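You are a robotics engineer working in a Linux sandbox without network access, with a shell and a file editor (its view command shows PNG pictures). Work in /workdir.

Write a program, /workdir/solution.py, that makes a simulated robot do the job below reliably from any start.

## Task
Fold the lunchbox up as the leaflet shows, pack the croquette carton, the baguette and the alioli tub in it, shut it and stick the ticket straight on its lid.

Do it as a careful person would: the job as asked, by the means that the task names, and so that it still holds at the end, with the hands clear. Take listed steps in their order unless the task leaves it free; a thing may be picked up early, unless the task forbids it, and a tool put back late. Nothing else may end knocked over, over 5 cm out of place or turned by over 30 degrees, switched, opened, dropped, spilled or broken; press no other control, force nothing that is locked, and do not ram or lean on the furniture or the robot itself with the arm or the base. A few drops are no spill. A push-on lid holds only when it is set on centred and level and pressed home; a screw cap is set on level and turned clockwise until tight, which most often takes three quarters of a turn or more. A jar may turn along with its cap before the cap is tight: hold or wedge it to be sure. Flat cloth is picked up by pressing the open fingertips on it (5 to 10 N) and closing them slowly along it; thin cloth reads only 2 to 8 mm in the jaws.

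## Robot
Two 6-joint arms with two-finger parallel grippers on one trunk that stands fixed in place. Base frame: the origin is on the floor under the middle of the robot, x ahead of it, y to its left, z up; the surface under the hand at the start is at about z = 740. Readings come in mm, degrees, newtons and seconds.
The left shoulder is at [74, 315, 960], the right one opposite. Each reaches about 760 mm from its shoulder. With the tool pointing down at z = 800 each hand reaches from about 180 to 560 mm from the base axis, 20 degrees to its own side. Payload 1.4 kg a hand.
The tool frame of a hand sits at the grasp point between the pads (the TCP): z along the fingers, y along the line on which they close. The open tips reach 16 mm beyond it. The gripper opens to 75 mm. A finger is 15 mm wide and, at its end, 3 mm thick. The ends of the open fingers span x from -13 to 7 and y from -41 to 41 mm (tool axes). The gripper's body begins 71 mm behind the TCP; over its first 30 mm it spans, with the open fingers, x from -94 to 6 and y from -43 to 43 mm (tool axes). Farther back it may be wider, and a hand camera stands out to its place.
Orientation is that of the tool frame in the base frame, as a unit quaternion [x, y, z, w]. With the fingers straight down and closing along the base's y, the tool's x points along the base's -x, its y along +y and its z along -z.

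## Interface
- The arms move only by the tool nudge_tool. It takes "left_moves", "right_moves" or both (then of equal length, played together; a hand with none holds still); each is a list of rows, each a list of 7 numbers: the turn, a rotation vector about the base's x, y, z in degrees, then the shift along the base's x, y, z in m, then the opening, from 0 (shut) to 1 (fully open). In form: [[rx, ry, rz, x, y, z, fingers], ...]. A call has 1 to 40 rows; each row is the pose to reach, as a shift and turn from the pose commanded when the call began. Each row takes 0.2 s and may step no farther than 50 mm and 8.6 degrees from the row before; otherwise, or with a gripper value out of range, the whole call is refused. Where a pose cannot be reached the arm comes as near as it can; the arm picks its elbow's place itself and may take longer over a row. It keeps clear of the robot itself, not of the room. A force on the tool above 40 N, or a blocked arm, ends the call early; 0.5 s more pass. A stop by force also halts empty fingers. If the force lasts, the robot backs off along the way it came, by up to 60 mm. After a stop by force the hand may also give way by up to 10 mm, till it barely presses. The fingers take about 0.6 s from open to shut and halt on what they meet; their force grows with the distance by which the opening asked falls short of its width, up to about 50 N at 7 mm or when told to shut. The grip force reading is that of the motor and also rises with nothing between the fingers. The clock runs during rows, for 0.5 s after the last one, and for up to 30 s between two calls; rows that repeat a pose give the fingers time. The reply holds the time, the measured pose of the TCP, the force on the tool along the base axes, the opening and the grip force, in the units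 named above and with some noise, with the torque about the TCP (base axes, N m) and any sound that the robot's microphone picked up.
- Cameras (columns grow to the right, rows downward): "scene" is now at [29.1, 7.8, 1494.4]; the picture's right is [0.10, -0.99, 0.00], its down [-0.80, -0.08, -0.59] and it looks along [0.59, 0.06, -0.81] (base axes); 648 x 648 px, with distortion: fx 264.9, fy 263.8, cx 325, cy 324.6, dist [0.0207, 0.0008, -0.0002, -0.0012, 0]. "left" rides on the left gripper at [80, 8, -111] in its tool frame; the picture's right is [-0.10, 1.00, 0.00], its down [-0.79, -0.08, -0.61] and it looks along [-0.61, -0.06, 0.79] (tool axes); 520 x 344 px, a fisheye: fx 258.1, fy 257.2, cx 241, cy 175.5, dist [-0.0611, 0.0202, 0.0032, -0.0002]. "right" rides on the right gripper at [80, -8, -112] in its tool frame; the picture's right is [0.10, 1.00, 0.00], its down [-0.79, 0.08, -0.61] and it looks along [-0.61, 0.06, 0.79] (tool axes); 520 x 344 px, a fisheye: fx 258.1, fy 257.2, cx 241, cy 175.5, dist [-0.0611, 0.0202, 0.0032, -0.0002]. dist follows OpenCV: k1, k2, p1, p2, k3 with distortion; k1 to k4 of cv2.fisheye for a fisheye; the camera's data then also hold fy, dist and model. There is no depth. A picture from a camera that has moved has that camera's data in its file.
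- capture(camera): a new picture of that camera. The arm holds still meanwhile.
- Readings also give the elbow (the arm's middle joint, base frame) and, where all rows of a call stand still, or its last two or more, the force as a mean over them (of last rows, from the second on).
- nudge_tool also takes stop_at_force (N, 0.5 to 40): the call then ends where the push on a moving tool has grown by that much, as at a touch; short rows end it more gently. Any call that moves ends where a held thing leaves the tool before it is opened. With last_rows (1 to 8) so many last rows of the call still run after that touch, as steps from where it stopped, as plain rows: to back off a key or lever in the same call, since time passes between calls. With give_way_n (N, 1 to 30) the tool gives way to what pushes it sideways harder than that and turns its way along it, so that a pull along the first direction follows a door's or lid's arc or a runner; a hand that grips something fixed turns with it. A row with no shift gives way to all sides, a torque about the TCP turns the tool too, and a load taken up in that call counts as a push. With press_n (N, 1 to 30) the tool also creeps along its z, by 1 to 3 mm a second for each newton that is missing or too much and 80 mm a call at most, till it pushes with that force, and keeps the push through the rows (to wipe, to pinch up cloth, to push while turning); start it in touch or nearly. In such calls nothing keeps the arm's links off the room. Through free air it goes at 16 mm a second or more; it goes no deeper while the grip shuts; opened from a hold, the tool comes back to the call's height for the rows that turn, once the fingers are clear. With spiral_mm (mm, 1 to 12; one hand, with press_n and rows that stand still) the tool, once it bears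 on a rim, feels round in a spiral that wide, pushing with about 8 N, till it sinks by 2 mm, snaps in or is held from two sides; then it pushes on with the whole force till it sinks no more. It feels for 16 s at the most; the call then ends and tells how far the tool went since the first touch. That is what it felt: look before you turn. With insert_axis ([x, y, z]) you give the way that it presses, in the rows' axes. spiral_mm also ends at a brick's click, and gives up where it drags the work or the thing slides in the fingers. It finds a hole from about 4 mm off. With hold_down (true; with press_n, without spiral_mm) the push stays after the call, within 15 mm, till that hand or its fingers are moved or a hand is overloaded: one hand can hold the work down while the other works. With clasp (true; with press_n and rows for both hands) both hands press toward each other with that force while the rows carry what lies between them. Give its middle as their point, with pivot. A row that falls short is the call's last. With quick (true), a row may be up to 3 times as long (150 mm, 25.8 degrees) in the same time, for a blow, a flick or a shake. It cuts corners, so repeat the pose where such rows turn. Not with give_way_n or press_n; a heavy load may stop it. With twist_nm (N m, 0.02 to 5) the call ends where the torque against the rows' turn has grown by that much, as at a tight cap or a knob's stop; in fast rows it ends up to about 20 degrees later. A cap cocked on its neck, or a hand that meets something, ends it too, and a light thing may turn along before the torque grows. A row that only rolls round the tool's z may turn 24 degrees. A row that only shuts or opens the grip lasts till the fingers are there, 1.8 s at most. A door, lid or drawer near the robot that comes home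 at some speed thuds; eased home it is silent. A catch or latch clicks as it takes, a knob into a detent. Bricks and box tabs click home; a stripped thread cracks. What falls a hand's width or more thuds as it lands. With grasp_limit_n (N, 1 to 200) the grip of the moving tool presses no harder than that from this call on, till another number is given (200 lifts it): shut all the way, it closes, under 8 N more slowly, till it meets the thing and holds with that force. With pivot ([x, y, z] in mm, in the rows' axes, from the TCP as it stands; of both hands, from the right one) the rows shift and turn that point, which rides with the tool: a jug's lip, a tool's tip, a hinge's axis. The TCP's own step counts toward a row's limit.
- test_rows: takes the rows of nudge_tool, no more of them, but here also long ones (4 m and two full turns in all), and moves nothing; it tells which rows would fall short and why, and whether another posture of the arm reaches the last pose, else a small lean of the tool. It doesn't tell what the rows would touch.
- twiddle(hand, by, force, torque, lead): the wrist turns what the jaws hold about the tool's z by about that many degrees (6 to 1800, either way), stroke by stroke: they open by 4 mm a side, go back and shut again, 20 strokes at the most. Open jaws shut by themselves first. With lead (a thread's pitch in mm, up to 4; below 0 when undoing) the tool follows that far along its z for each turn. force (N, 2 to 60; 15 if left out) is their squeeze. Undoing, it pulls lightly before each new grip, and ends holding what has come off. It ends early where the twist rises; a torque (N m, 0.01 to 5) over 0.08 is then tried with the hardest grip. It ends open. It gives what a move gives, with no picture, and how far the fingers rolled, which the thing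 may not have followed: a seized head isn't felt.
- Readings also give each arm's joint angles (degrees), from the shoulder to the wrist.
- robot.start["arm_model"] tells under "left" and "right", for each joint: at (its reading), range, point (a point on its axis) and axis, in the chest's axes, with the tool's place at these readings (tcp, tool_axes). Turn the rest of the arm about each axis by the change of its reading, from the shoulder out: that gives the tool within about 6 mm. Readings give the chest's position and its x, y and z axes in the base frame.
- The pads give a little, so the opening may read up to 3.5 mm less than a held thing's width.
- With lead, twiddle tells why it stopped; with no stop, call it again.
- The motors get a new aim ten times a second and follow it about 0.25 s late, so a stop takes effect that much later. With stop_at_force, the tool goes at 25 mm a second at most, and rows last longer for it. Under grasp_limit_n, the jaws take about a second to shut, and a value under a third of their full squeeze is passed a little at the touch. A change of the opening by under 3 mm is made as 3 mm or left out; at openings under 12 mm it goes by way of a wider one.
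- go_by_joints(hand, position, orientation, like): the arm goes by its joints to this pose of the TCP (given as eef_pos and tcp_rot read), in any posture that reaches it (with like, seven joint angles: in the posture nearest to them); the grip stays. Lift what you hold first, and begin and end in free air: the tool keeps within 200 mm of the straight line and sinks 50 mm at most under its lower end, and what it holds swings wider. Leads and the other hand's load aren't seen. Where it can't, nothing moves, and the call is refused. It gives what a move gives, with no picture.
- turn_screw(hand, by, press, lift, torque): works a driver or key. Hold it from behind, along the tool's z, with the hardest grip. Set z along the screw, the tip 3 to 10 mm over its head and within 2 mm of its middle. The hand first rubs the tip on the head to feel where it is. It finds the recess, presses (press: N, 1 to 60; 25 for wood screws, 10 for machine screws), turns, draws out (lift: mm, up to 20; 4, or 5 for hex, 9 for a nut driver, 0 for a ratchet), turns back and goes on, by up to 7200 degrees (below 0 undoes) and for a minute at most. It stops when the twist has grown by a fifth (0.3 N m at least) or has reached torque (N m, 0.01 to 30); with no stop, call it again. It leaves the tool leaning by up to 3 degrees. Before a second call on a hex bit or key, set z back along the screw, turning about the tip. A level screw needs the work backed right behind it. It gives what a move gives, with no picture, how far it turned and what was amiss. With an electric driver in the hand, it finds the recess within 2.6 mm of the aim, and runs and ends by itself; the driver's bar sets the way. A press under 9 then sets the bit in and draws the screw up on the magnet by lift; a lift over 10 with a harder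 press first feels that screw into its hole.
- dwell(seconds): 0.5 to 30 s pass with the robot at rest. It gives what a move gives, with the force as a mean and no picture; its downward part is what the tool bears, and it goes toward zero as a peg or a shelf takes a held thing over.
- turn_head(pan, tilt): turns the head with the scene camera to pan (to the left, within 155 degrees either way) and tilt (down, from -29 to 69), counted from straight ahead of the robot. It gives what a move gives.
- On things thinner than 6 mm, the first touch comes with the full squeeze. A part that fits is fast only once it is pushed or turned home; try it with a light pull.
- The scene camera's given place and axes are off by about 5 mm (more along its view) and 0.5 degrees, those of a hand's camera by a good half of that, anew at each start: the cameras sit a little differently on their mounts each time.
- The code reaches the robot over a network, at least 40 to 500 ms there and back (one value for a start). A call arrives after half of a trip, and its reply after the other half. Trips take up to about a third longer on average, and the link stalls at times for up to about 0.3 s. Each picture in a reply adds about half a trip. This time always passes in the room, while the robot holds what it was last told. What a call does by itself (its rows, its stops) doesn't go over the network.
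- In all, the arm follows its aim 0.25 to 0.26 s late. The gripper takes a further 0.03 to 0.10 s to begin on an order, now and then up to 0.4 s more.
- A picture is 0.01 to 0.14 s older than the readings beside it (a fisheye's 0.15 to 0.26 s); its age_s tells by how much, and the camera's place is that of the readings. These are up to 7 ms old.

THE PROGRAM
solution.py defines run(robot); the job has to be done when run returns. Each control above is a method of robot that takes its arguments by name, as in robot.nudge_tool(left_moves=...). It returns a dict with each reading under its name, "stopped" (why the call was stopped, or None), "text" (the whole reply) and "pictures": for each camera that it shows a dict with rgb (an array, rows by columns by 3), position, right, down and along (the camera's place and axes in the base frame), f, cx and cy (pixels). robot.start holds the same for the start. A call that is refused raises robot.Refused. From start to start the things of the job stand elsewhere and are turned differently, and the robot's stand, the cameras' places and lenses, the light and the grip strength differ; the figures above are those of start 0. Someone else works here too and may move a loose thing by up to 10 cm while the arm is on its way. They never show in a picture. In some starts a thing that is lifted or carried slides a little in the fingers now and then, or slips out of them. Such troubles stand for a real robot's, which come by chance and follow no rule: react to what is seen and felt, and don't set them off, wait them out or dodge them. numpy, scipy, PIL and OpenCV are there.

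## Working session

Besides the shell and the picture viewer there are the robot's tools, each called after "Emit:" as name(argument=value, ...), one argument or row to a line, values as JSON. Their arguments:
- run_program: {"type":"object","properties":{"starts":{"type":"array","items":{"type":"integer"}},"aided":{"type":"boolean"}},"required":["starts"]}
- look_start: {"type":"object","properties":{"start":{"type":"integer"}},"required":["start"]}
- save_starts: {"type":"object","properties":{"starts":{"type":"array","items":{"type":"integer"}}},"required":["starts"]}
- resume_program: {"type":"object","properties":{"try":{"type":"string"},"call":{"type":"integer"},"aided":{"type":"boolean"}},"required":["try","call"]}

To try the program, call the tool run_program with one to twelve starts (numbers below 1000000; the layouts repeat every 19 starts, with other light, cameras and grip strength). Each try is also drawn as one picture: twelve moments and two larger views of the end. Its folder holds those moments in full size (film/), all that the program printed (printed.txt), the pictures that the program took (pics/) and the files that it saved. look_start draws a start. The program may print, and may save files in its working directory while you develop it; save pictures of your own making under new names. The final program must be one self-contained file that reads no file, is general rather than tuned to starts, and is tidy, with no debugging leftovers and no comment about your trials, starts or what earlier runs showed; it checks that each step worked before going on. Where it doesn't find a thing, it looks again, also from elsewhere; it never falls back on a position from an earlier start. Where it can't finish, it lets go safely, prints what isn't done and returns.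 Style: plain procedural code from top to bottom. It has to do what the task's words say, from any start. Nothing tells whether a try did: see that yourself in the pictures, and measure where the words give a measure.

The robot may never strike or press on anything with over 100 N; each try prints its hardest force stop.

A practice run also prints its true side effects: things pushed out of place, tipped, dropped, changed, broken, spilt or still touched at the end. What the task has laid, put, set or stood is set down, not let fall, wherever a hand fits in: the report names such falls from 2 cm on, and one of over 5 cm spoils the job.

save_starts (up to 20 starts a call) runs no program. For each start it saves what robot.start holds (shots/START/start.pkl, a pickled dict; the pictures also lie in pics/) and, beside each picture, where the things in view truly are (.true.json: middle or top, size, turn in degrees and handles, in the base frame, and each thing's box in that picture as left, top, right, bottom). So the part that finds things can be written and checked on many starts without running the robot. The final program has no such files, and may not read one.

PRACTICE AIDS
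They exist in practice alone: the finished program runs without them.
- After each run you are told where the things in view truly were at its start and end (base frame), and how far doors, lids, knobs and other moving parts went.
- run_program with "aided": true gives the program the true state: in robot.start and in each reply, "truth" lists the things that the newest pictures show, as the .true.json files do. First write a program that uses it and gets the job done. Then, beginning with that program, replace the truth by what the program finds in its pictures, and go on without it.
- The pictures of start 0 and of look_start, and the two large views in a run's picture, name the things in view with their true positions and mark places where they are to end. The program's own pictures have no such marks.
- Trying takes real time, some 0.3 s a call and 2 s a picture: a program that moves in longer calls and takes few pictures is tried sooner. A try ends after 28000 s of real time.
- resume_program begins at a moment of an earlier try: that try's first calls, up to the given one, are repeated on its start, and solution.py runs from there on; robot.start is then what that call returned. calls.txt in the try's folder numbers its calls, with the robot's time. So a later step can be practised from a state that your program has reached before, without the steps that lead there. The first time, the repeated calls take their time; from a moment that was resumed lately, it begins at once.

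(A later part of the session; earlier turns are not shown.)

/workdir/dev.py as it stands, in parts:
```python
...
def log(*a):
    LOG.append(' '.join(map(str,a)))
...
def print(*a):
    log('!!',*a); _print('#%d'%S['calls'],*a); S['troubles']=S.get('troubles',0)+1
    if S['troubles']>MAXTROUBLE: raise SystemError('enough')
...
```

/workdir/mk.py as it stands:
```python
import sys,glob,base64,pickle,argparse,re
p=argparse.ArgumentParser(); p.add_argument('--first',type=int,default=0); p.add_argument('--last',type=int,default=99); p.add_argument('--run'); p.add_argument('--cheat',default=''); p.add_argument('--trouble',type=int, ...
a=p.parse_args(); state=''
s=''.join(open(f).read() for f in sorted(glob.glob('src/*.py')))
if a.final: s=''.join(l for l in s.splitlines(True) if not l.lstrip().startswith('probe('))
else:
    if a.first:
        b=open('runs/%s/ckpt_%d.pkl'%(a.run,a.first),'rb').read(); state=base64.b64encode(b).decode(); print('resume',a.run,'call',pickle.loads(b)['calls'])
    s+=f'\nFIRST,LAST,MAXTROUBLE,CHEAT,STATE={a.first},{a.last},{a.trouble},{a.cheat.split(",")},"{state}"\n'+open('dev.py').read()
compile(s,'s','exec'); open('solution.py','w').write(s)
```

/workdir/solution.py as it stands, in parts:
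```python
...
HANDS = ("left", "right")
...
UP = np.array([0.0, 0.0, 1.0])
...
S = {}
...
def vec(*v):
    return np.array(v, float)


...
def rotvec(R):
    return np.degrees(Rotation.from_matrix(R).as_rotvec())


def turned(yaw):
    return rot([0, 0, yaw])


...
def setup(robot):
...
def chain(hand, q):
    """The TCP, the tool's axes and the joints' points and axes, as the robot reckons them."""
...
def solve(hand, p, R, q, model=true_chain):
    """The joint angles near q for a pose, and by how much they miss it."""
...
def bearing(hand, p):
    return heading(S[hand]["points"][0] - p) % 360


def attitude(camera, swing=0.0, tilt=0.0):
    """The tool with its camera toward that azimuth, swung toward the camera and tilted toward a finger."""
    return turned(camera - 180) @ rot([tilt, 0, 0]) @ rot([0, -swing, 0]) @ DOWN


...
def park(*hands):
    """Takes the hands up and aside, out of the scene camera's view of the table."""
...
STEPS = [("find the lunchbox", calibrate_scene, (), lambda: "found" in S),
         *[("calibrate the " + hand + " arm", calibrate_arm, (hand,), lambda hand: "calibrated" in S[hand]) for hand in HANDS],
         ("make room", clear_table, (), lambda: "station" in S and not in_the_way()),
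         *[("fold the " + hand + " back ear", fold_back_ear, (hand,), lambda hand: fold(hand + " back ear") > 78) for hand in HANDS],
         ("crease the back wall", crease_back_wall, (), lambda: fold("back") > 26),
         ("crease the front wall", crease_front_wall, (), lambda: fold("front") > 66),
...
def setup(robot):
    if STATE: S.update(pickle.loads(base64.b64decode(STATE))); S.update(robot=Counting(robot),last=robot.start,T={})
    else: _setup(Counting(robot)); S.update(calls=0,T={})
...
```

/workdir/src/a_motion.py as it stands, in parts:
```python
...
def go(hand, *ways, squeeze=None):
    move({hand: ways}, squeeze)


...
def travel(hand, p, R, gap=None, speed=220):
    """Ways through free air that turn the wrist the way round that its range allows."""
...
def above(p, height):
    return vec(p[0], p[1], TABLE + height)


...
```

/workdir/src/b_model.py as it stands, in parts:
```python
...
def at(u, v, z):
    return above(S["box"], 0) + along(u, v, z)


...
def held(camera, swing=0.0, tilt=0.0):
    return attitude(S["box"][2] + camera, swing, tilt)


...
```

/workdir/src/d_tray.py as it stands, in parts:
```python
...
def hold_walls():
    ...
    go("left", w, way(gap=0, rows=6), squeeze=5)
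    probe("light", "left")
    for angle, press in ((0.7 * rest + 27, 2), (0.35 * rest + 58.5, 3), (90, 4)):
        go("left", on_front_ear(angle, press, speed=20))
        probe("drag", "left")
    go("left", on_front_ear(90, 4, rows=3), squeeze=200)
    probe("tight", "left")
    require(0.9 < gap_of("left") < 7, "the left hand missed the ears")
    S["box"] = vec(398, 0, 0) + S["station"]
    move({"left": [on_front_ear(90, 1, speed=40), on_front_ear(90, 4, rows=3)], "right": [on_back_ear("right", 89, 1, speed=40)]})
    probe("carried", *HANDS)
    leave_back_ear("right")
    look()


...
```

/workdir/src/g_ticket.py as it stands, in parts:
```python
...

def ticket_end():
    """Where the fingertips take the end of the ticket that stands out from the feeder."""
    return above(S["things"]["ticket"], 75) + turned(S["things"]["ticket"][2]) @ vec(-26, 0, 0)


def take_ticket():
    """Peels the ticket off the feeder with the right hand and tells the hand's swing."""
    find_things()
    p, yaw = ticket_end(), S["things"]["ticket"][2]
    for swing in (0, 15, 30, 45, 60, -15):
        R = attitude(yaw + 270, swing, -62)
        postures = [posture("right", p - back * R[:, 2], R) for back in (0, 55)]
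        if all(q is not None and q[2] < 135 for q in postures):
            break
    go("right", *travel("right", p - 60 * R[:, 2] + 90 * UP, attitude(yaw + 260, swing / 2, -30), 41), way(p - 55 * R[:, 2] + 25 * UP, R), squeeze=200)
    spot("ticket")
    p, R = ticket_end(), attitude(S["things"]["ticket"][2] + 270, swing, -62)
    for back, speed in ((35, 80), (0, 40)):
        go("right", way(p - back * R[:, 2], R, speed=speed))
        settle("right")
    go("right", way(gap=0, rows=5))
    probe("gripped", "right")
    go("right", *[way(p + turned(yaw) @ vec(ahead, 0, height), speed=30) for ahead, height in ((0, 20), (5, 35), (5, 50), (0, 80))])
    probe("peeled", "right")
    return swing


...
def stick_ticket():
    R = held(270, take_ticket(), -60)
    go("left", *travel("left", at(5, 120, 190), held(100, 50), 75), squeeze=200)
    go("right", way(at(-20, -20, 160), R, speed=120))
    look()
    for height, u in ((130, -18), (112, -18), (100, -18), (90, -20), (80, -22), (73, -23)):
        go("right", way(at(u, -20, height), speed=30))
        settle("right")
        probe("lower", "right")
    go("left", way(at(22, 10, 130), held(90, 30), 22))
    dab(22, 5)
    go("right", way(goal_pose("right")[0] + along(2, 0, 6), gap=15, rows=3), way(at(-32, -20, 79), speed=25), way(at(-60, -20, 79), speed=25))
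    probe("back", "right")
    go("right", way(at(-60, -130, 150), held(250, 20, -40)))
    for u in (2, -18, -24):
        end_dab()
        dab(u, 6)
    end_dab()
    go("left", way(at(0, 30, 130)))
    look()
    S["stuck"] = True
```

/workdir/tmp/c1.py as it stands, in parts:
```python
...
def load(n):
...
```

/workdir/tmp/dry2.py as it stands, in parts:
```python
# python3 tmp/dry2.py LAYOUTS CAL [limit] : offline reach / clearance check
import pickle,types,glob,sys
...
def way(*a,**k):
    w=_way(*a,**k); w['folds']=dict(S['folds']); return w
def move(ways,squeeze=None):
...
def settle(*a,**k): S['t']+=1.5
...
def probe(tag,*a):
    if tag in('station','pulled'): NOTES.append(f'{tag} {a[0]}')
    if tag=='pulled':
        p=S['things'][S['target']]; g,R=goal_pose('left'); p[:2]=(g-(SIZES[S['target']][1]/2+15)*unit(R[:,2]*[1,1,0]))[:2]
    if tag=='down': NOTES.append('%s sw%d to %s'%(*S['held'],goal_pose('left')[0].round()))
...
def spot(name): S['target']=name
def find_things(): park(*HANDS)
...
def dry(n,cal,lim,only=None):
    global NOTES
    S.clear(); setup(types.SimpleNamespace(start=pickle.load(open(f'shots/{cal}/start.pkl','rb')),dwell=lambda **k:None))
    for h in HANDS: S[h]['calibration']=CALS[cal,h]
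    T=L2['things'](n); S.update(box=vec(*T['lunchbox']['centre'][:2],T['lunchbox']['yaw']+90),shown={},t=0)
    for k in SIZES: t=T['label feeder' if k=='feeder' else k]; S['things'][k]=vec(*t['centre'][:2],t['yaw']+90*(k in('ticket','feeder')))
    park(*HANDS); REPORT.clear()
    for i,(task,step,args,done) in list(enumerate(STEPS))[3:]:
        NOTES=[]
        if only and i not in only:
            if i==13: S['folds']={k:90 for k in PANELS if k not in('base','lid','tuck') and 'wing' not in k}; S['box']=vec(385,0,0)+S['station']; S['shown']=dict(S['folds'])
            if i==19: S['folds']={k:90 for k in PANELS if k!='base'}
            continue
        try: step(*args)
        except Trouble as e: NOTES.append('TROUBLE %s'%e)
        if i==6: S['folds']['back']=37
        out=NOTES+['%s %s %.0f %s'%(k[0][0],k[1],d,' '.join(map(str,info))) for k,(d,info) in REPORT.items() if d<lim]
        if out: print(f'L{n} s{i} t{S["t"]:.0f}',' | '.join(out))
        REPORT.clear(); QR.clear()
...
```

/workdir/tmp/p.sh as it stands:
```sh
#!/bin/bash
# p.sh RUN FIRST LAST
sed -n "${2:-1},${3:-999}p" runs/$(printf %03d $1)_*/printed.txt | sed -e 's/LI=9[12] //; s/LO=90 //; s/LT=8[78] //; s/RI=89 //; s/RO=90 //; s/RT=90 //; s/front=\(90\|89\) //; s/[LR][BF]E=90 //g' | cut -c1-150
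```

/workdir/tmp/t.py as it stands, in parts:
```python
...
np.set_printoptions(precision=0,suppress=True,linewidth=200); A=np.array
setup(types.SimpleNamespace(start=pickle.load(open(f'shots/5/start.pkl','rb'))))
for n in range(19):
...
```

```bash
cd /workdir && python3 - <<'E'
import sys,glob
L2={'__name__':'x'}; exec(open('tmp/lay2.py').read(),L2)
T=[(n,*L2['things'](n)['ticket']['centre'][:2],L2['things'](n)['ticket']['yaw']+90) for n in range(19)]+[(99,400,-20,0)]
s=''.join(open(f).read() for f in sorted(glob.glob('src/[ab]*.py')))+'\nT=%r\n'%T+'''
import pickle
def run(robot):
    setup(robot); park(*HANDS); out={}; h='right'
    for n,x,y,yaw in T:
        p=vec(x-15,y,815)+turned(yaw)@vec(-26,0,0)
        for side in (1,-1):
            for swing in (0,-20,-40):
                for lean in (60,50,40):
                    R=attitude(yaw+180+90*side,swing,-lean*side); qs=[]
                    for back,up in ((30,60),(30,0),(0,0),(0,60)):
                        pp=p-back*R[:,2]+up*UP
                        q,m=min((solve(h,pp,R,vec(bearing(h,pp)-180+a,30,140,-20,90,-70*side)) for a in (0,40,-40)),key=lambda r:round(r[1])) if not qs else solve(h,pp,R,qs[-1])
                        if m>1: break
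                        qs.append(q)
                    if len(qs)<4: out[n,side,swing,lean]=(None,'IK'); continue
                    p0,R0=chain(h,S[h]['aim'])[:2]
                    rows=[np.r_[rotvec(R@R0.T),(pp-p0)/1000].tolist() for q in [*np.linspace(S[h]['aim'],qs[0],13)[1:],*qs[1:]] for pp,R in [chain(h,q)[:2]]]
                    out[n,side,swing,lean]=(np.array(qs),robot.test_rows(right_moves=rows)['text'])
    pickle.dump(out,open('t.pkl','wb'))
'''
open('solution.py','w').write(s)
E
```

```text
(no output)
```

Emit:
run_program(
  starts=[10],
  aided=true,
)

```text
start 10: the program crashed; ended at 5 s after 2 calls; force stops 0; side effects: none; picture: runs/070_start10/film.png
truly, at the start (base frame, mm): lunchbox middle [305.0, 19.0, 741.0], turned -100.0 degrees; croquette carton middle [444.0, 443.0, 756.0], turned -89.0 degrees; lunchbox inside top [309.0, 18.0, 743.0], turned -100.0 degrees; baguette middle [526.0, 272.0, 755.0], turned -91.0 degrees; alioli tub middle [591.0, 484.0, 762.0], turned 149.0 degrees; ticket middle [360.0, -396.0, 815.0], turned -82.0 degrees; lunchbox right outer wall middle [281.0, -114.0, 741.0], turned to 0.0 degrees (shut 90.0, open 0.0); lunchbox right front ear middle [192.0, -90.0, 741.0], turned to -0.0 degrees (shut 90.0, open 0.0); lunchbox right wall top middle [275.0, -148.0, 741.0], turned to 0.0 degrees (shut 90.0, open 0.0); lunchbox front wall middle [213.0, 35.0, 741.0], turned to 0.0 degrees (shut 90.0, open 0.0); lunchbox right back ear middle [373.0, -122.0, 741.0], turned to 0.0 degrees (shut 90.0, open 0.0); lunchbox right inner wall middle [269.0, -182.0, 741.0], turned to 0.0 degrees (shut 90.0, open 0.0); lunchbox back wall middle [396.0, 3.0, 741.0], turned to -0.0 degrees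 (shut 90.0, open 0.0); lunchbox right lid wing middle [467.0, -127.0, 741.0], turned to 0.0 degrees (shut 90.0, open 0.0); lunchbox left outer wall middle [328.0, 152.0, 741.0], turned to 0.0 degrees (shut 90.0, open 0.0); lunchbox left front ear middle [237.0, 161.0, 741.0], turned to -0.0 degrees (shut 90.0, open 0.0)
truly, at the end (base frame, mm): lunchbox middle [305.0, 19.0, 741.0], turned -100.0 degrees; croquette carton middle [444.0, 443.0, 756.0], turned -89.0 degrees; lunchbox inside top [309.0, 18.0, 743.0], turned -100.0 degrees; baguette middle [526.0, 272.0, 755.0], turned -91.0 degrees; alioli tub middle [591.0, 484.0, 762.0], turned 149.0 degrees; ticket middle [360.0, -396.0, 815.0], turned -82.0 degrees; label feeder middle [403.0, -390.0, 777.0], turned -82.0 degrees; lunchbox left inner wall middle [340.0, 220.0, 741.0], turned to 0.0 degrees (shut 90.0, open 0.0); lunchbox right inner wall middle [269.0, -182.0, 741.0], turned to 0.0 degrees (shut 90.0, open 0.0); lunchbox left wall top middle [334.0, 186.0, 741.0], turned to 0.0 degrees (shut 90.0, open 0.0); lunchbox left front ear middle [237.0, 161.0, 741.0], turned to -0.0 degrees (shut 90.0, open 0.0); lunchbox right wall top middle [275.0, -148.0, 741.0], turned to 0.0 degrees (shut 90.0, open 0.0); lunchbox left outer wall middle [328.0, 152.0, 741.0], turned to 0.0 degrees (shut 90.0, open 0.0); lunchbox right outer wall middle [281.0, -114.0, 741.0], turned to 0.0 degrees (shut 90.0, open 0.0); lunchbox right back ear middle [373.0, -122.0, 741.0], turned to 0.0 degrees (shut 90.0, open 0.0); lunchbox right front ear middle [192.0, -90.0, 741.0], turned to -0.0 degrees (shut 90.0, open 0.0)
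truly, parts that move: lunchbox right outer wall turns from 90 (shut) to 0 (open) degrees: 0 at the start, 0 to 0 on the way, 0 at the end; lunchbox right front ear turns from 90 (shut) to 0 (open) degrees: -0 at the start, -0 to -0 on the way, -0 at the end; lunchbox right wall top turns from 90 (shut) to 0 (open) degrees: 0 at the start, 0 to 0 on the way, 0 at the end; lunchbox front wall turns from 90 (shut) to 0 (open) degrees: 0 at the start, 0 to 0 on the way, 0 at the end; lunchbox right back ear turns from 90 (shut) to 0 (open) degrees: 0 at the start, 0 to 0 on the way, 0 at the end; lunchbox right inner wall turns from 90 (shut) to 0 (open) degrees: 0 at the start, 0 to 0 on the way, 0 at the end; lunchbox back wall turns from 90 (shut) to 0 (open) degrees: -0 at the start, -0 to -0 on the way, -0 at the end; lunchbox right lid wing turns from 90 (shut) to 0 (open) degrees: 0 at the start, 0 to 0 on the way, 0 at the end
Traceback (most recent call last):
  File "solution.py", line 531, in run
    out[n,side,swing,lean]=(np.array(qs),robot.test_rows(right_moves=rows)['text'])
                                         ~~~~~~~~~~~~~~~^^^^^^^^^^^^^^^^^^
Refused: a row must be a list of 7 entries
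```

```bash
cd /workdir && sed -i 's|(pp-p0)/1000\]|(pp-p0)/1000,1]|' solution.py && grep -c "1000,1\]" solution.py
```

```text
1
```

Emit:
run_program(
  starts=[10],
  aided=true,
)

```text
start 10: the program ran to its end; ended at 118 s after 283 calls; force stops 0; side effects: none; picture: runs/071_start10/film.png
truly, at the start (base frame, mm): lunchbox middle [305.0, 19.0, 741.0], turned -100.0 degrees; croquette carton middle [444.0, 443.0, 756.0], turned -89.0 degrees; lunchbox inside top [309.0, 18.0, 743.0], turned -100.0 degrees; baguette middle [526.0, 272.0, 755.0], turned -91.0 degrees; alioli tub middle [591.0, 484.0, 762.0], turned 149.0 degrees; ticket middle [360.0, -396.0, 815.0], turned -82.0 degrees; lunchbox right outer wall middle [281.0, -114.0, 741.0], turned to 0.0 degrees (shut 90.0, open 0.0); lunchbox right front ear middle [192.0, -90.0, 741.0], turned to -0.0 degrees (shut 90.0, open 0.0); lunchbox right wall top middle [275.0, -148.0, 741.0], turned to 0.0 degrees (shut 90.0, open 0.0); lunchbox front wall middle [213.0, 35.0, 741.0], turned to 0.0 degrees (shut 90.0, open 0.0); lunchbox right back ear middle [373.0, -122.0, 741.0], turned to 0.0 degrees (shut 90.0, open 0.0); lunchbox right inner wall middle [269.0, -182.0, 741.0], turned to 0.0 degrees (shut 90.0, open 0.0); lunchbox back wall middle [396.0, 3.0, 741.0], turned to -0.0 degrees (shut 90.0, open 0.0); lunchbox right lid wing middle [467.0, -127.0, 741.0], turned to 0.0 degrees (shut 90.0, open 0.0); lunchbox left outer wall middle [328.0, 152.0, 741.0], turned to 0.0 degrees (shut 90.0, open 0.0); lunchbox left front ear middle [237.0, 161.0, 741.0], turned to -0.0 degrees (shut 90.0, open 0.0)
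truly, at the end (base frame, mm): lunchbox middle [305.0, 19.0, 741.0], turned -100.0 degrees; croquette carton middle [444.0, 443.0, 756.0], turned -89.0 degrees; lunchbox inside top [309.0, 18.0, 743.0], turned -100.0 degrees; baguette middle [526.0, 272.0, 755.0], turned -91.0 degrees; alioli tub middle [591.0, 484.0, 762.0], turned 149.0 degrees; ticket middle [360.0, -396.0, 815.0], turned -82.0 degrees; label feeder middle [403.0, -390.0, 777.0], turned -82.0 degrees; lunchbox left inner wall middle [340.0, 220.0, 741.0], turned to 0.0 degrees (shut 90.0, open 0.0); lunchbox right inner wall middle [269.0, -182.0, 741.0], turned to 0.0 degrees (shut 90.0, open 0.0); lunchbox left wall top middle [334.0, 186.0, 741.0], turned to 0.0 degrees (shut 90.0, open 0.0); lunchbox left front ear middle [237.0, 161.0, 741.0], turned to -0.0 degrees (shut 90.0, open 0.0); lunchbox right wall top middle [275.0, -148.0, 741.0], turned to 0.0 degrees (shut 90.0, open 0.0); lunchbox left outer wall middle [328.0, 152.0, 741.0], turned to 0.0 degrees (shut 90.0, open 0.0); lunchbox right outer wall middle [281.0, -114.0, 741.0], turned to 0.0 degrees (shut 90.0, open 0.0); lunchbox right back ear middle [373.0, -122.0, 741.0], turned to 0.0 degrees (shut 90.0, open 0.0); lunchbox right front ear middle [192.0, -90.0, 741.0], turned to -0.0 degrees (shut 90.0, open 0.0)
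truly, parts that move: lunchbox right outer wall turns from 90 (shut) to 0 (open) degrees: 0 at the start, 0 to 0 on the way, 0 at the end; lunchbox right front ear turns from 90 (shut) to 0 (open) degrees: -0 at the start, -0 to -0 on the way, -0 at the end; lunchbox right wall top turns from 90 (shut) to 0 (open) degrees: 0 at the start, 0 to 0 on the way, 0 at the end; lunchbox front wall turns from 90 (shut) to 0 (open) degrees: 0 at the start, 0 to 0 on the way, 0 at the end; lunchbox right back ear turns from 90 (shut) to 0 (open) degrees: 0 at the start, 0 to 0 on the way, 0 at the end; lunchbox right inner wall turns from 90 (shut) to 0 (open) degrees: 0 at the start, 0 to 0 on the way, 0 at the end; lunchbox back wall turns from 90 (shut) to 0 (open) degrees: -0 at the start, -0 to -0 on the way, -0 at the end; lunchbox right lid wing turns from 90 (shut) to 0 (open) degrees: 0 at the start, 0 to 0 on the way, 0 at the end
```

```bash
cd /workdir && cp runs/071_start10/t.pkl data/ticket_reach.pkl && python3 - <<'E'
import pickle,re,collections
o=pickle.load(open('data/ticket_reach.pkl','rb'))
kinds=collections.Counter(re.sub(r'[-\d.]+','#',t)[:150] for q,t in o.values())
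for k,c in kinds.most_common(4): print(c,repr(k))
print('    ',*['%+d/%d'.ljust(20)%(s,w) for s in (1,-1) for w in (0,-20,-40)])
for n in [*range(19),99]:
    row=[]
    for s in (1,-1):
        for w in (0,-20,-40):
            c=''
            for l in (60,50,40):
                q,t=o[n,s,w,l]
                if q is None: c+='   -   '; continue
                m=re.search(r'\(row (\d+): ([^;]*)',t)
                c+='%3d%-4s'%(q[:,2].max(),'' if not m else ('B' if 'body' in m[2] else 'S' if 'itself' in m[2] else 'X')+m[1])
            row.append(c)
    print('%2d'%n,'|'.join(row))
print(set(re.findall(r'\(row \d+: ([^;]*)',' '.join(t for q,t in o.values()))))
E
```

```text
282 'every row is in reach'
78 'IK'
     +1/0               +1/-20               +1/-40               -1/0               -1/-20               -1/-40              
 0 164    157    147    |161    155    146    |148    143    136    |153    146    137    |133    127    118    |105    100     94    
 1    -      -   169    |   -      -   164    |160    155    150    |   -   171    162    |157    152    146    |131    129    125    
 2  78     65     45    |   -      -      -   |   -      -      -   | 99     89     75    |104     97     86    | 98     91     83    
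 3    -      -   165    |   -      -   168    |169    164    158    |167    161    153    |144    139    134    |114    113    110    
 4    -   170    159    |172    166    156    |155    150    143    |168    161    152    |148    142    135    |122    118    113    
 5 136    128    117    |120    112    102    | 93     85     75    |141    133    122    |134    128    118    |119    113    104    
 6    -   171    160    |166    159    151    |145    140    134    |   -   169    159    |162    155    147    |139    134    129    
 7 168    160    150    |162    156    147    |147    142    135    |159    152    142    |140    134    125    |114    109    103    
 8 122    114    101    |108    100     88    | 83     74     60    |125    116    104    |115    107     96    | 96     88     77    
 9 156    149    139    |155    149    140    |143    138    131    |145    137    128    |124    117    108    | 93     87     80    
10    -      -      -   |   -      -      -   |   -      -   169    |163    159    153    |138    136    133    |110    110    109    
11    -      -      -   |   -      -      -   |   -   160       -   |115    111    106    | 79     77     73    |   -      -      -   
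12 139    132    122    |120    112    102    | 89     81     73    |149    142    131    |147    141    132    |135    129    122    
13    -      -      -   |   -      -      -   |151       -      -   |101     96     89    | 56     51       -   |   -      -      -   
14 159    151    141    |154    148    139    |140    134    127    |151    143    133    |133    126    117    |106     99     93    
15 141    133    123    |129    121    111    |107    100     90    |143    135    124    |133    125    116    |114    107     98    
16    -      -      -   |   -      -   172    |   -      -   170    |151    147    142    |125    123    119    | 94     94     93    
17    -      -      -   |   -      -      -   |   -      -      -   |117    115    113    | 82     84     83    |   -      -      -   
18 168    161    150    |152    145    137    |128    122    117    |   -   165    155    |164    157    148    |145    139    133    
99 125    120    114    | 93     90     85    |   -      -      -   |   -      -      -   |163       -      -   |   -   161    157    
set()
```

```bash
cd /workdir && cat > tmp/t1.py <<'E'
import sys; sys.argv=['x']; __name__='x'; exec(open('tmp/dry2.py').read())
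setup(types.SimpleNamespace(start=pickle.load(open('shots/5/start.pkl','rb'))))
for x,y,yaw in ((360,-20,0),(375,-20,0),(395,-20,0),(375,-50,0),(395,-50,0),(375,-20,10),(395,-50,10)):
    p=vec(x,y,813); out=[]
    for swing,lean in ((-10,60),(-20,60),(-30,60),(-40,60),(-20,68),(-30,68),(-30,50)):
        R=attitude(yaw+90,swing,lean)
        q,m=min((solve('right',p,R,vec(bearing('right',p)-180+a,30,140,-20,90,70)) for a in (0,40,-40)),key=lambda r:r[1])
        out.append('%-21s'%(str(q[2:].round().astype(int).tolist()).replace(' ','')+('M%.0f'%m if m>1 else '')))
    print(x,y,'%2d'%yaw,*out)
E
python3 tmp/t1.py; tmp/p.sh 66 | grep -E "ticket|lower|gripped" | cut -c1-120 | head -30
```

```text
360 -20  0 [154,-56,125,116]M12  [157,-71,111,114]     [158,-82,95,109]      [156,-86,79,106]M13   [158,-86,115,109]M16  [160,-86,98,105]M68   [156,-62,90,114]     
375 -20  0 [152,-56,123,116]M7   [155,-70,109,112]     [155,-79,93,108]      [153,-85,77,106]      [156,-86,112,108]M6   [156,-86,96,104]M49   [153,-60,88,112]     
395 -20  0 [149,-55,120,116]     [152,-67,106,111]     [152,-76,91,107]      [149,-81,75,105]      [152,-84,110,106]     [152,-86,93,103]M26   [149,-57,86,111]     
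375 -50  0 [157,-62,119,115]     [160,-75,104,110]     [159,-83,88,106]      [156,-86,72,103]M8    [161,-86,108,106]M43  [161,-86,90,102]M80   [157,-62,84,109]     
395 -50  0 [154,-61,117,113]     [156,-72,101,108]     [155,-79,86,105]      [152,-83,70,102]      [157,-86,105,104]M22  [156,-86,88,101]M50   [153,-59,82,108]     
375 -20 10 [154,-64,110,108]     [155,-72,94,104]      [153,-76,78,101]      [149,-78,63,99]       [156,-86,96,101]M21   [154,-86,80,99]M33    [150,-56,75,104]     
395 -50 10 [155,-66,103,104]     [155,-72,87,100]      [152,-74,71,97]       [147,-73,57,95]       [156,-86,89,98]M23    [153,-86,72,96]M22    [149,-53,69,99]      
===== 17 step_take_ticket call 740
gripped t=822 r tip [ 168.8 -300.2   86.9] err [ 2.2  0.  11.9] rot 2.4 F [-2.  1.  2.] M [-7. -3. -1.] gap 0.3
  ## gripped #757 [395.6  -1.    0.9]  back=91 lid=91 RW=89
   ticket [ 193.3 -303.7   81. ] yaw -8.932002694301538 tilt 0 [60.0, 80.0, 0.0] [815.0, 828.0]
   ticket [ 191.3 -303.6   84. ] yaw -8.932002694301538 tilt 11 [60.0, 80.0, 0.0] [815.0, 833.0]
   ticket [ 196.2 -304.8   92. ] yaw -8.932002694301538 tilt 24 [60.0, 80.0, 0.0] [815.0, 849.0]
   ticket [ 192.2 -304.7  100. ] yaw -8.932002694301538 tilt 34 [60.0, 80.0, 0.0] [818.0, 862.0]
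   ticket [ 189.2 -304.6  131. ] yaw -8.932002694301538 tilt 34 [60.0, 80.0, 0.0] [849.0, 893.0]
   ticket [ 188.2 -305.5  131. ] yaw -8.932002694301538 tilt 34 [60.0, 80.0, 0.0] [848.0, 893.0]
===== 18 step_stick_ticket call 768
lower t=839 r tip [-19.9 -19.9 129.6] err [ 0.1  0.1 -0.4] rot 0.3 F [ 1.  2. -1.] M [ 1. -7.  0.] gap 0.3
  ## lower #779 [395.6  -1.    0.9]  back=91 LW=89 lid=91 RW=89 tuck=89
   ticket [  0.7 -20.  112. ] yaw 2.067997305698462 tilt 35 [60.0, 80.0, 0.0] [829.0, 875.0]
lower t=842 r tip [-19.2 -19.7 112.1] err [0.8 0.3 0.1] rot 0.3 F [ 0. -1. -2.] M [2. 4. 0.] gap 0.3
  ## lower #784 [395.6  -1.    0.9]  back=91 LW=89 lid=91 RW=89 tuck=89
   ticket [  1.7 -20.1  96. ] yaw 2.067997305698462 tilt 35 [60.0, 80.0, 0.0] [813.0, 858.0]
lower t=844 r tip [-19.9 -19.8 100.3] err [0.1 0.2 0.3] rot 0.1 F [-1. -0.  1.] M [-4. -2.  1.] gap 0.3
  ## lower #787 [395.6  -1.    0.9]  back=91 LW=89 lid=91 RW=89 tuck=89
   ticket [  2.8 -19.1  86. ] yaw 2.067997305698462 tilt 32 [60.0, 80.0, 0.0] [805.0, 848.0]
lower t=846 r tip [-21.8 -20.   89.7] err [ 0.2  0.  -0.3] rot 0.2 F [ 1.  2. -1.] M [-5.  6.  2.] gap 0.3
  ## lower #791 [395.6  -1.    0.9]  back=91 LW=89 lid=91 RW=89 tuck=89
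   ticket [  3.7 -21.1  80. ] yaw 2.067997305698462 tilt 20 [60.0, 80.0, 0.0] [805.0, 835.0]
lower t=847 r tip [-23.9 -19.4  80.8] err [0.1 0.6 0.8] rot 0.3 F [1. 0. 1.] M [-5.  4.  4.] gap 0.3
  ## lower #794 [395.6  -1.    0.9]  back=91 LW=89 lid=91 RW=89 tuck=89
   ticket [  3.7 -20.1  77. ] yaw 2.067997305698462 tilt 14 [60.0, 80.0, 0.0] [805.0, 828.0]
lower t=852 r tip [-24.2 -18.6  73.5] err [0.8 1.4 0.5] rot 0.2 F [ 1. -0. -0.] M [ 5. -4.  7.] gap 0.3
  ## lower #801 [395.6  -1.2   0.9]  back=91 LW=89 lid=91 RW=89 tuck=89
   ticket [  3.7 -20.1  73. ] yaw 2.067997305698462 tilt 1 [60.0, 80.0, 0.0] [805.0, 820.0]
```

```bash
cd /workdir && python3 - <<'E'
s=open('src/g_ticket.py').read()
a=s.index('def ticket_end'); b=s.index('def dab')
s=s[:a]+'''def at_ticket_end(back=0.0, height=0.0, lean=57, **options):
    """A way for the right hand to the end of the ticket that stands out from the feeder."""
    yaw = S["things"]["ticket"][2]
    R = attitude(yaw + 90, -22, lean)
    return way(above(S["things"]["ticket"], 75 + height) + turned(yaw) @ vec(-26, 0, 0) - back * R[:, 2], R, **options)


def take_ticket():
    find_things()
    w = at_ticket_end(30, 90, 25)
    go("right", *travel("right", w["p"], w["R"], 44), at_ticket_end(35, 20, 50), squeeze=200)
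    spot("ticket")
    for w in (at_ticket_end(25, 0, 52, speed=80), at_ticket_end(speed=40)):
        go("right", w)
        settle("right")
    go("right", way(gap=0, rows=5))
    probe("gripped", "right")
    go("right", at_ticket_end(0, 20, speed=30), at_ticket_end(-5, 38, speed=30), at_ticket_end(-5, 80, speed=30))
    probe("peeled", "right")


'''+s[b:]
s=s.replace('''    R = held(270, take_ticket(), -60)
''','''    take_ticket()
''').replace('''way(at(-20, -20, 160), R, speed=120))''','''way(at(-15, -20, 160), held(90, -22, 57), speed=120))''')
s=s.replace('''way(at(u, -20, height), speed=30))''','''way(at(u, -20, height), held(90, -22, 57), speed=30))''')
s=s.replace('''way(at(-60, -20, 79), speed=25))''','''way(at(-50, -30, 79), speed=25))''')
s=s.replace('''    go("right", way(at(-60, -130, 150), held(250, 20, -40)))''','''    go("right", way(at(-45, -170, 150), held(130, -10, 30)))''')
open('src/g_ticket.py','w').write(s)
s=open('src/d_tray.py').read()
s=s.replace('''    S["box"] = vec(398, 0, 0) + S["station"]
    move({"left"''','''    S["box"] = vec(398 + S["station"][0], 0, 0)
    move({"left"''')
open('src/d_tray.py','w').write(s)
s=open('tmp/dry2.py').read()
s=s.replace("S['box']=vec(385,0,0)+S['station']","S['box']=vec(398+S['station'][0],0,0)")
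open('tmp/dry2.py','w').write(s)
E
(python3 tmp/dry2.py "range(0,10)" 5 5 [3,20] > tmp/o1.txt 2>&1 & python3 tmp/dry2.py "range(10,19)" 6 5 [3,20] > tmp/o2.txt 2>&1; wait); cat tmp/o1.txt tmp/o2.txt | grep -v "s3 " | sed -e 's/\.\]/]/g; s/\. / /g' | cut -c1-230; python3 tmp/dry2.py [0,3] 0 7 | grep -vE "s(3|14|15|16) " | cut -c1-230
```

```text
L0 s20 t110 b LIMIT -4 [ 22 -20  67] [-23 -20  73]
L1 s20 t147 r PLATE -3 wrist [ -55 -404   75] | b LIMIT -4 [ 22 -20  67] [-23 -20  73]
L2 s20 t78 b LIMIT -4 [ 22 -20  67] [-23 -20  73]
L3 s20 t75 b LIMIT -4 [ 22 -20  67] [-23 -20  73]
L4 s20 t76 b LIMIT -4 [ 22 -20  67] [-23 -20  73]
L5 s20 t76 b LIMIT -4 [ 22 -20  67] [-23 -20  73]
L6 s20 t114 r PLATE 5 wrist [ -30 -440   75] | b LIMIT -4 [ 22 -20  67] [-23 -20  73]
L7 s20 t75 b LIMIT -4 [ 22 -20  67] [-23 -20  73]
L8 s20 t113 b LIMIT -4 [ 22 -20  67] [-23 -20  73]
L9 s20 t75 b LIMIT -4 [ 22 -20  67] [-23 -20  73]
L10 s20 t76 b LIMIT -9 [ 22 -20  67] [-23 -20  73]
L11 s20 t146 b LIMIT -9 [ 22 -20  67] [-23 -20  73]
L12 s20 t148 b LIMIT -9 [ 22 -20  67] [-23 -20  73]
L13 s20 t148 b LIMIT -9 [ 22 -20  67] [-23 -20  73]
L14 s20 t111 b LIMIT -9 [ 22 -20  67] [-23 -20  73]
L15 s20 t149 b LIMIT -9 [ 22 -20  67] [-23 -20  73]
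L16 s20 t145 b LIMIT -9 [ 22 -20  67] [-23 -20  73]
L17 s20 t112 b LIMIT -9 [ 22 -20  67] [-23 -20  73]
L18 s20 t148 b LIMIT -9 [ 22 -20  67] [-23 -20  73]
L0 s4 t76 b LIMIT 2 [88. 63. 94.] [ 85. -63.  19.]
L0 s7 t223 b LIMIT -6 [20. 55.  4.] [-36. -46.  34.]
L0 s8 t237 b LIMIT -6 [20. 55.  4.] [-54. -72.  45.]
L0 s9 t260 b LIMIT 4 [-52.  72.  45.] [ 20. -55.   4.]
L0 s11 t305 b LIMIT 5 [20. 55.  4.] [-20. -62. 111.]
L0 s12 t394 r PLATE 1 cam [  14. -100.   15.]
L0 s13 t460 l PLATE 5 cam [ 14. 100.  15.]
L0 s20 t867 r feeder 6 [  73. -275.   75.] | b LIMIT -1 [ 22. -20.  67.] [-23. -20.  73.]
L3 s4 t41 b LIMIT 2 [88. 63. 94.] [ 85. -63.  56.]
L3 s7 t188 b LIMIT -5 [20. 55.  4.] [-36. -46.  34.]
L3 s8 t201 b LIMIT -5 [20. 55.  4.] [-54. -72.  45.]
L3 s9 t225 b LIMIT 5 [-51.  75.  57.] [ 20. -55.   4.]
L3 s11 t270 b LIMIT 6 [20. 55.  4.] [-20. -62. 111.]
L3 s12 t358 r PLATE 1 cam [  14. -100.   15.]
L3 s13 t424 l PLATE 5 cam [ 14. 100.  15.]
L3 s20 t814 r feeder 6 [ -20. -334.   75.] | b LIMIT -1 [ 22. -20.  67.] [-23. -20.  73.]
```

```bash
cd /workdir && python3 mk.py --cheat look,survey,things,spot --trouble 2; time python3 tmp/mock.py 9 2>&1 | tail -8; tail -5 tmp/mk/log.txt | cut -c1-200
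```

```text
#463 crease the front wall: a place is out of reach
#555 close the right side: a place is out of reach
#572 close the left side: a place is out of reach
#737 fold the lid's flaps: a place is out of reach
#779 shut the lid: a place is out of reach
9 1004.8000000000002
  dab       #841 t979 l [-10  17  34] e [-12.5  36.7 -32.5] r8 F [0 0 0] g 18.0 | [0. 0. 0.] 
  dab       #843 t985 l [-29  17  35] e [-10.9  37.2 -31.8] r8 F [0 0 0] g 18.0 | [0. 0. 0.] 
  dab       #845 t990 l [-34  17  35] e [-10.5  37.4 -31.7] r8 F [0 0 0] g 18.0 | [0. 0. 0.] 
  look e72 #851 [323.6  -9.6  16.9] moved [0. 0. 0.] lid=-45 RI=7 tuck=80 0.2s
     in box
real	0m35.916s
user	0m35.662s
sys	0m0.325s
```

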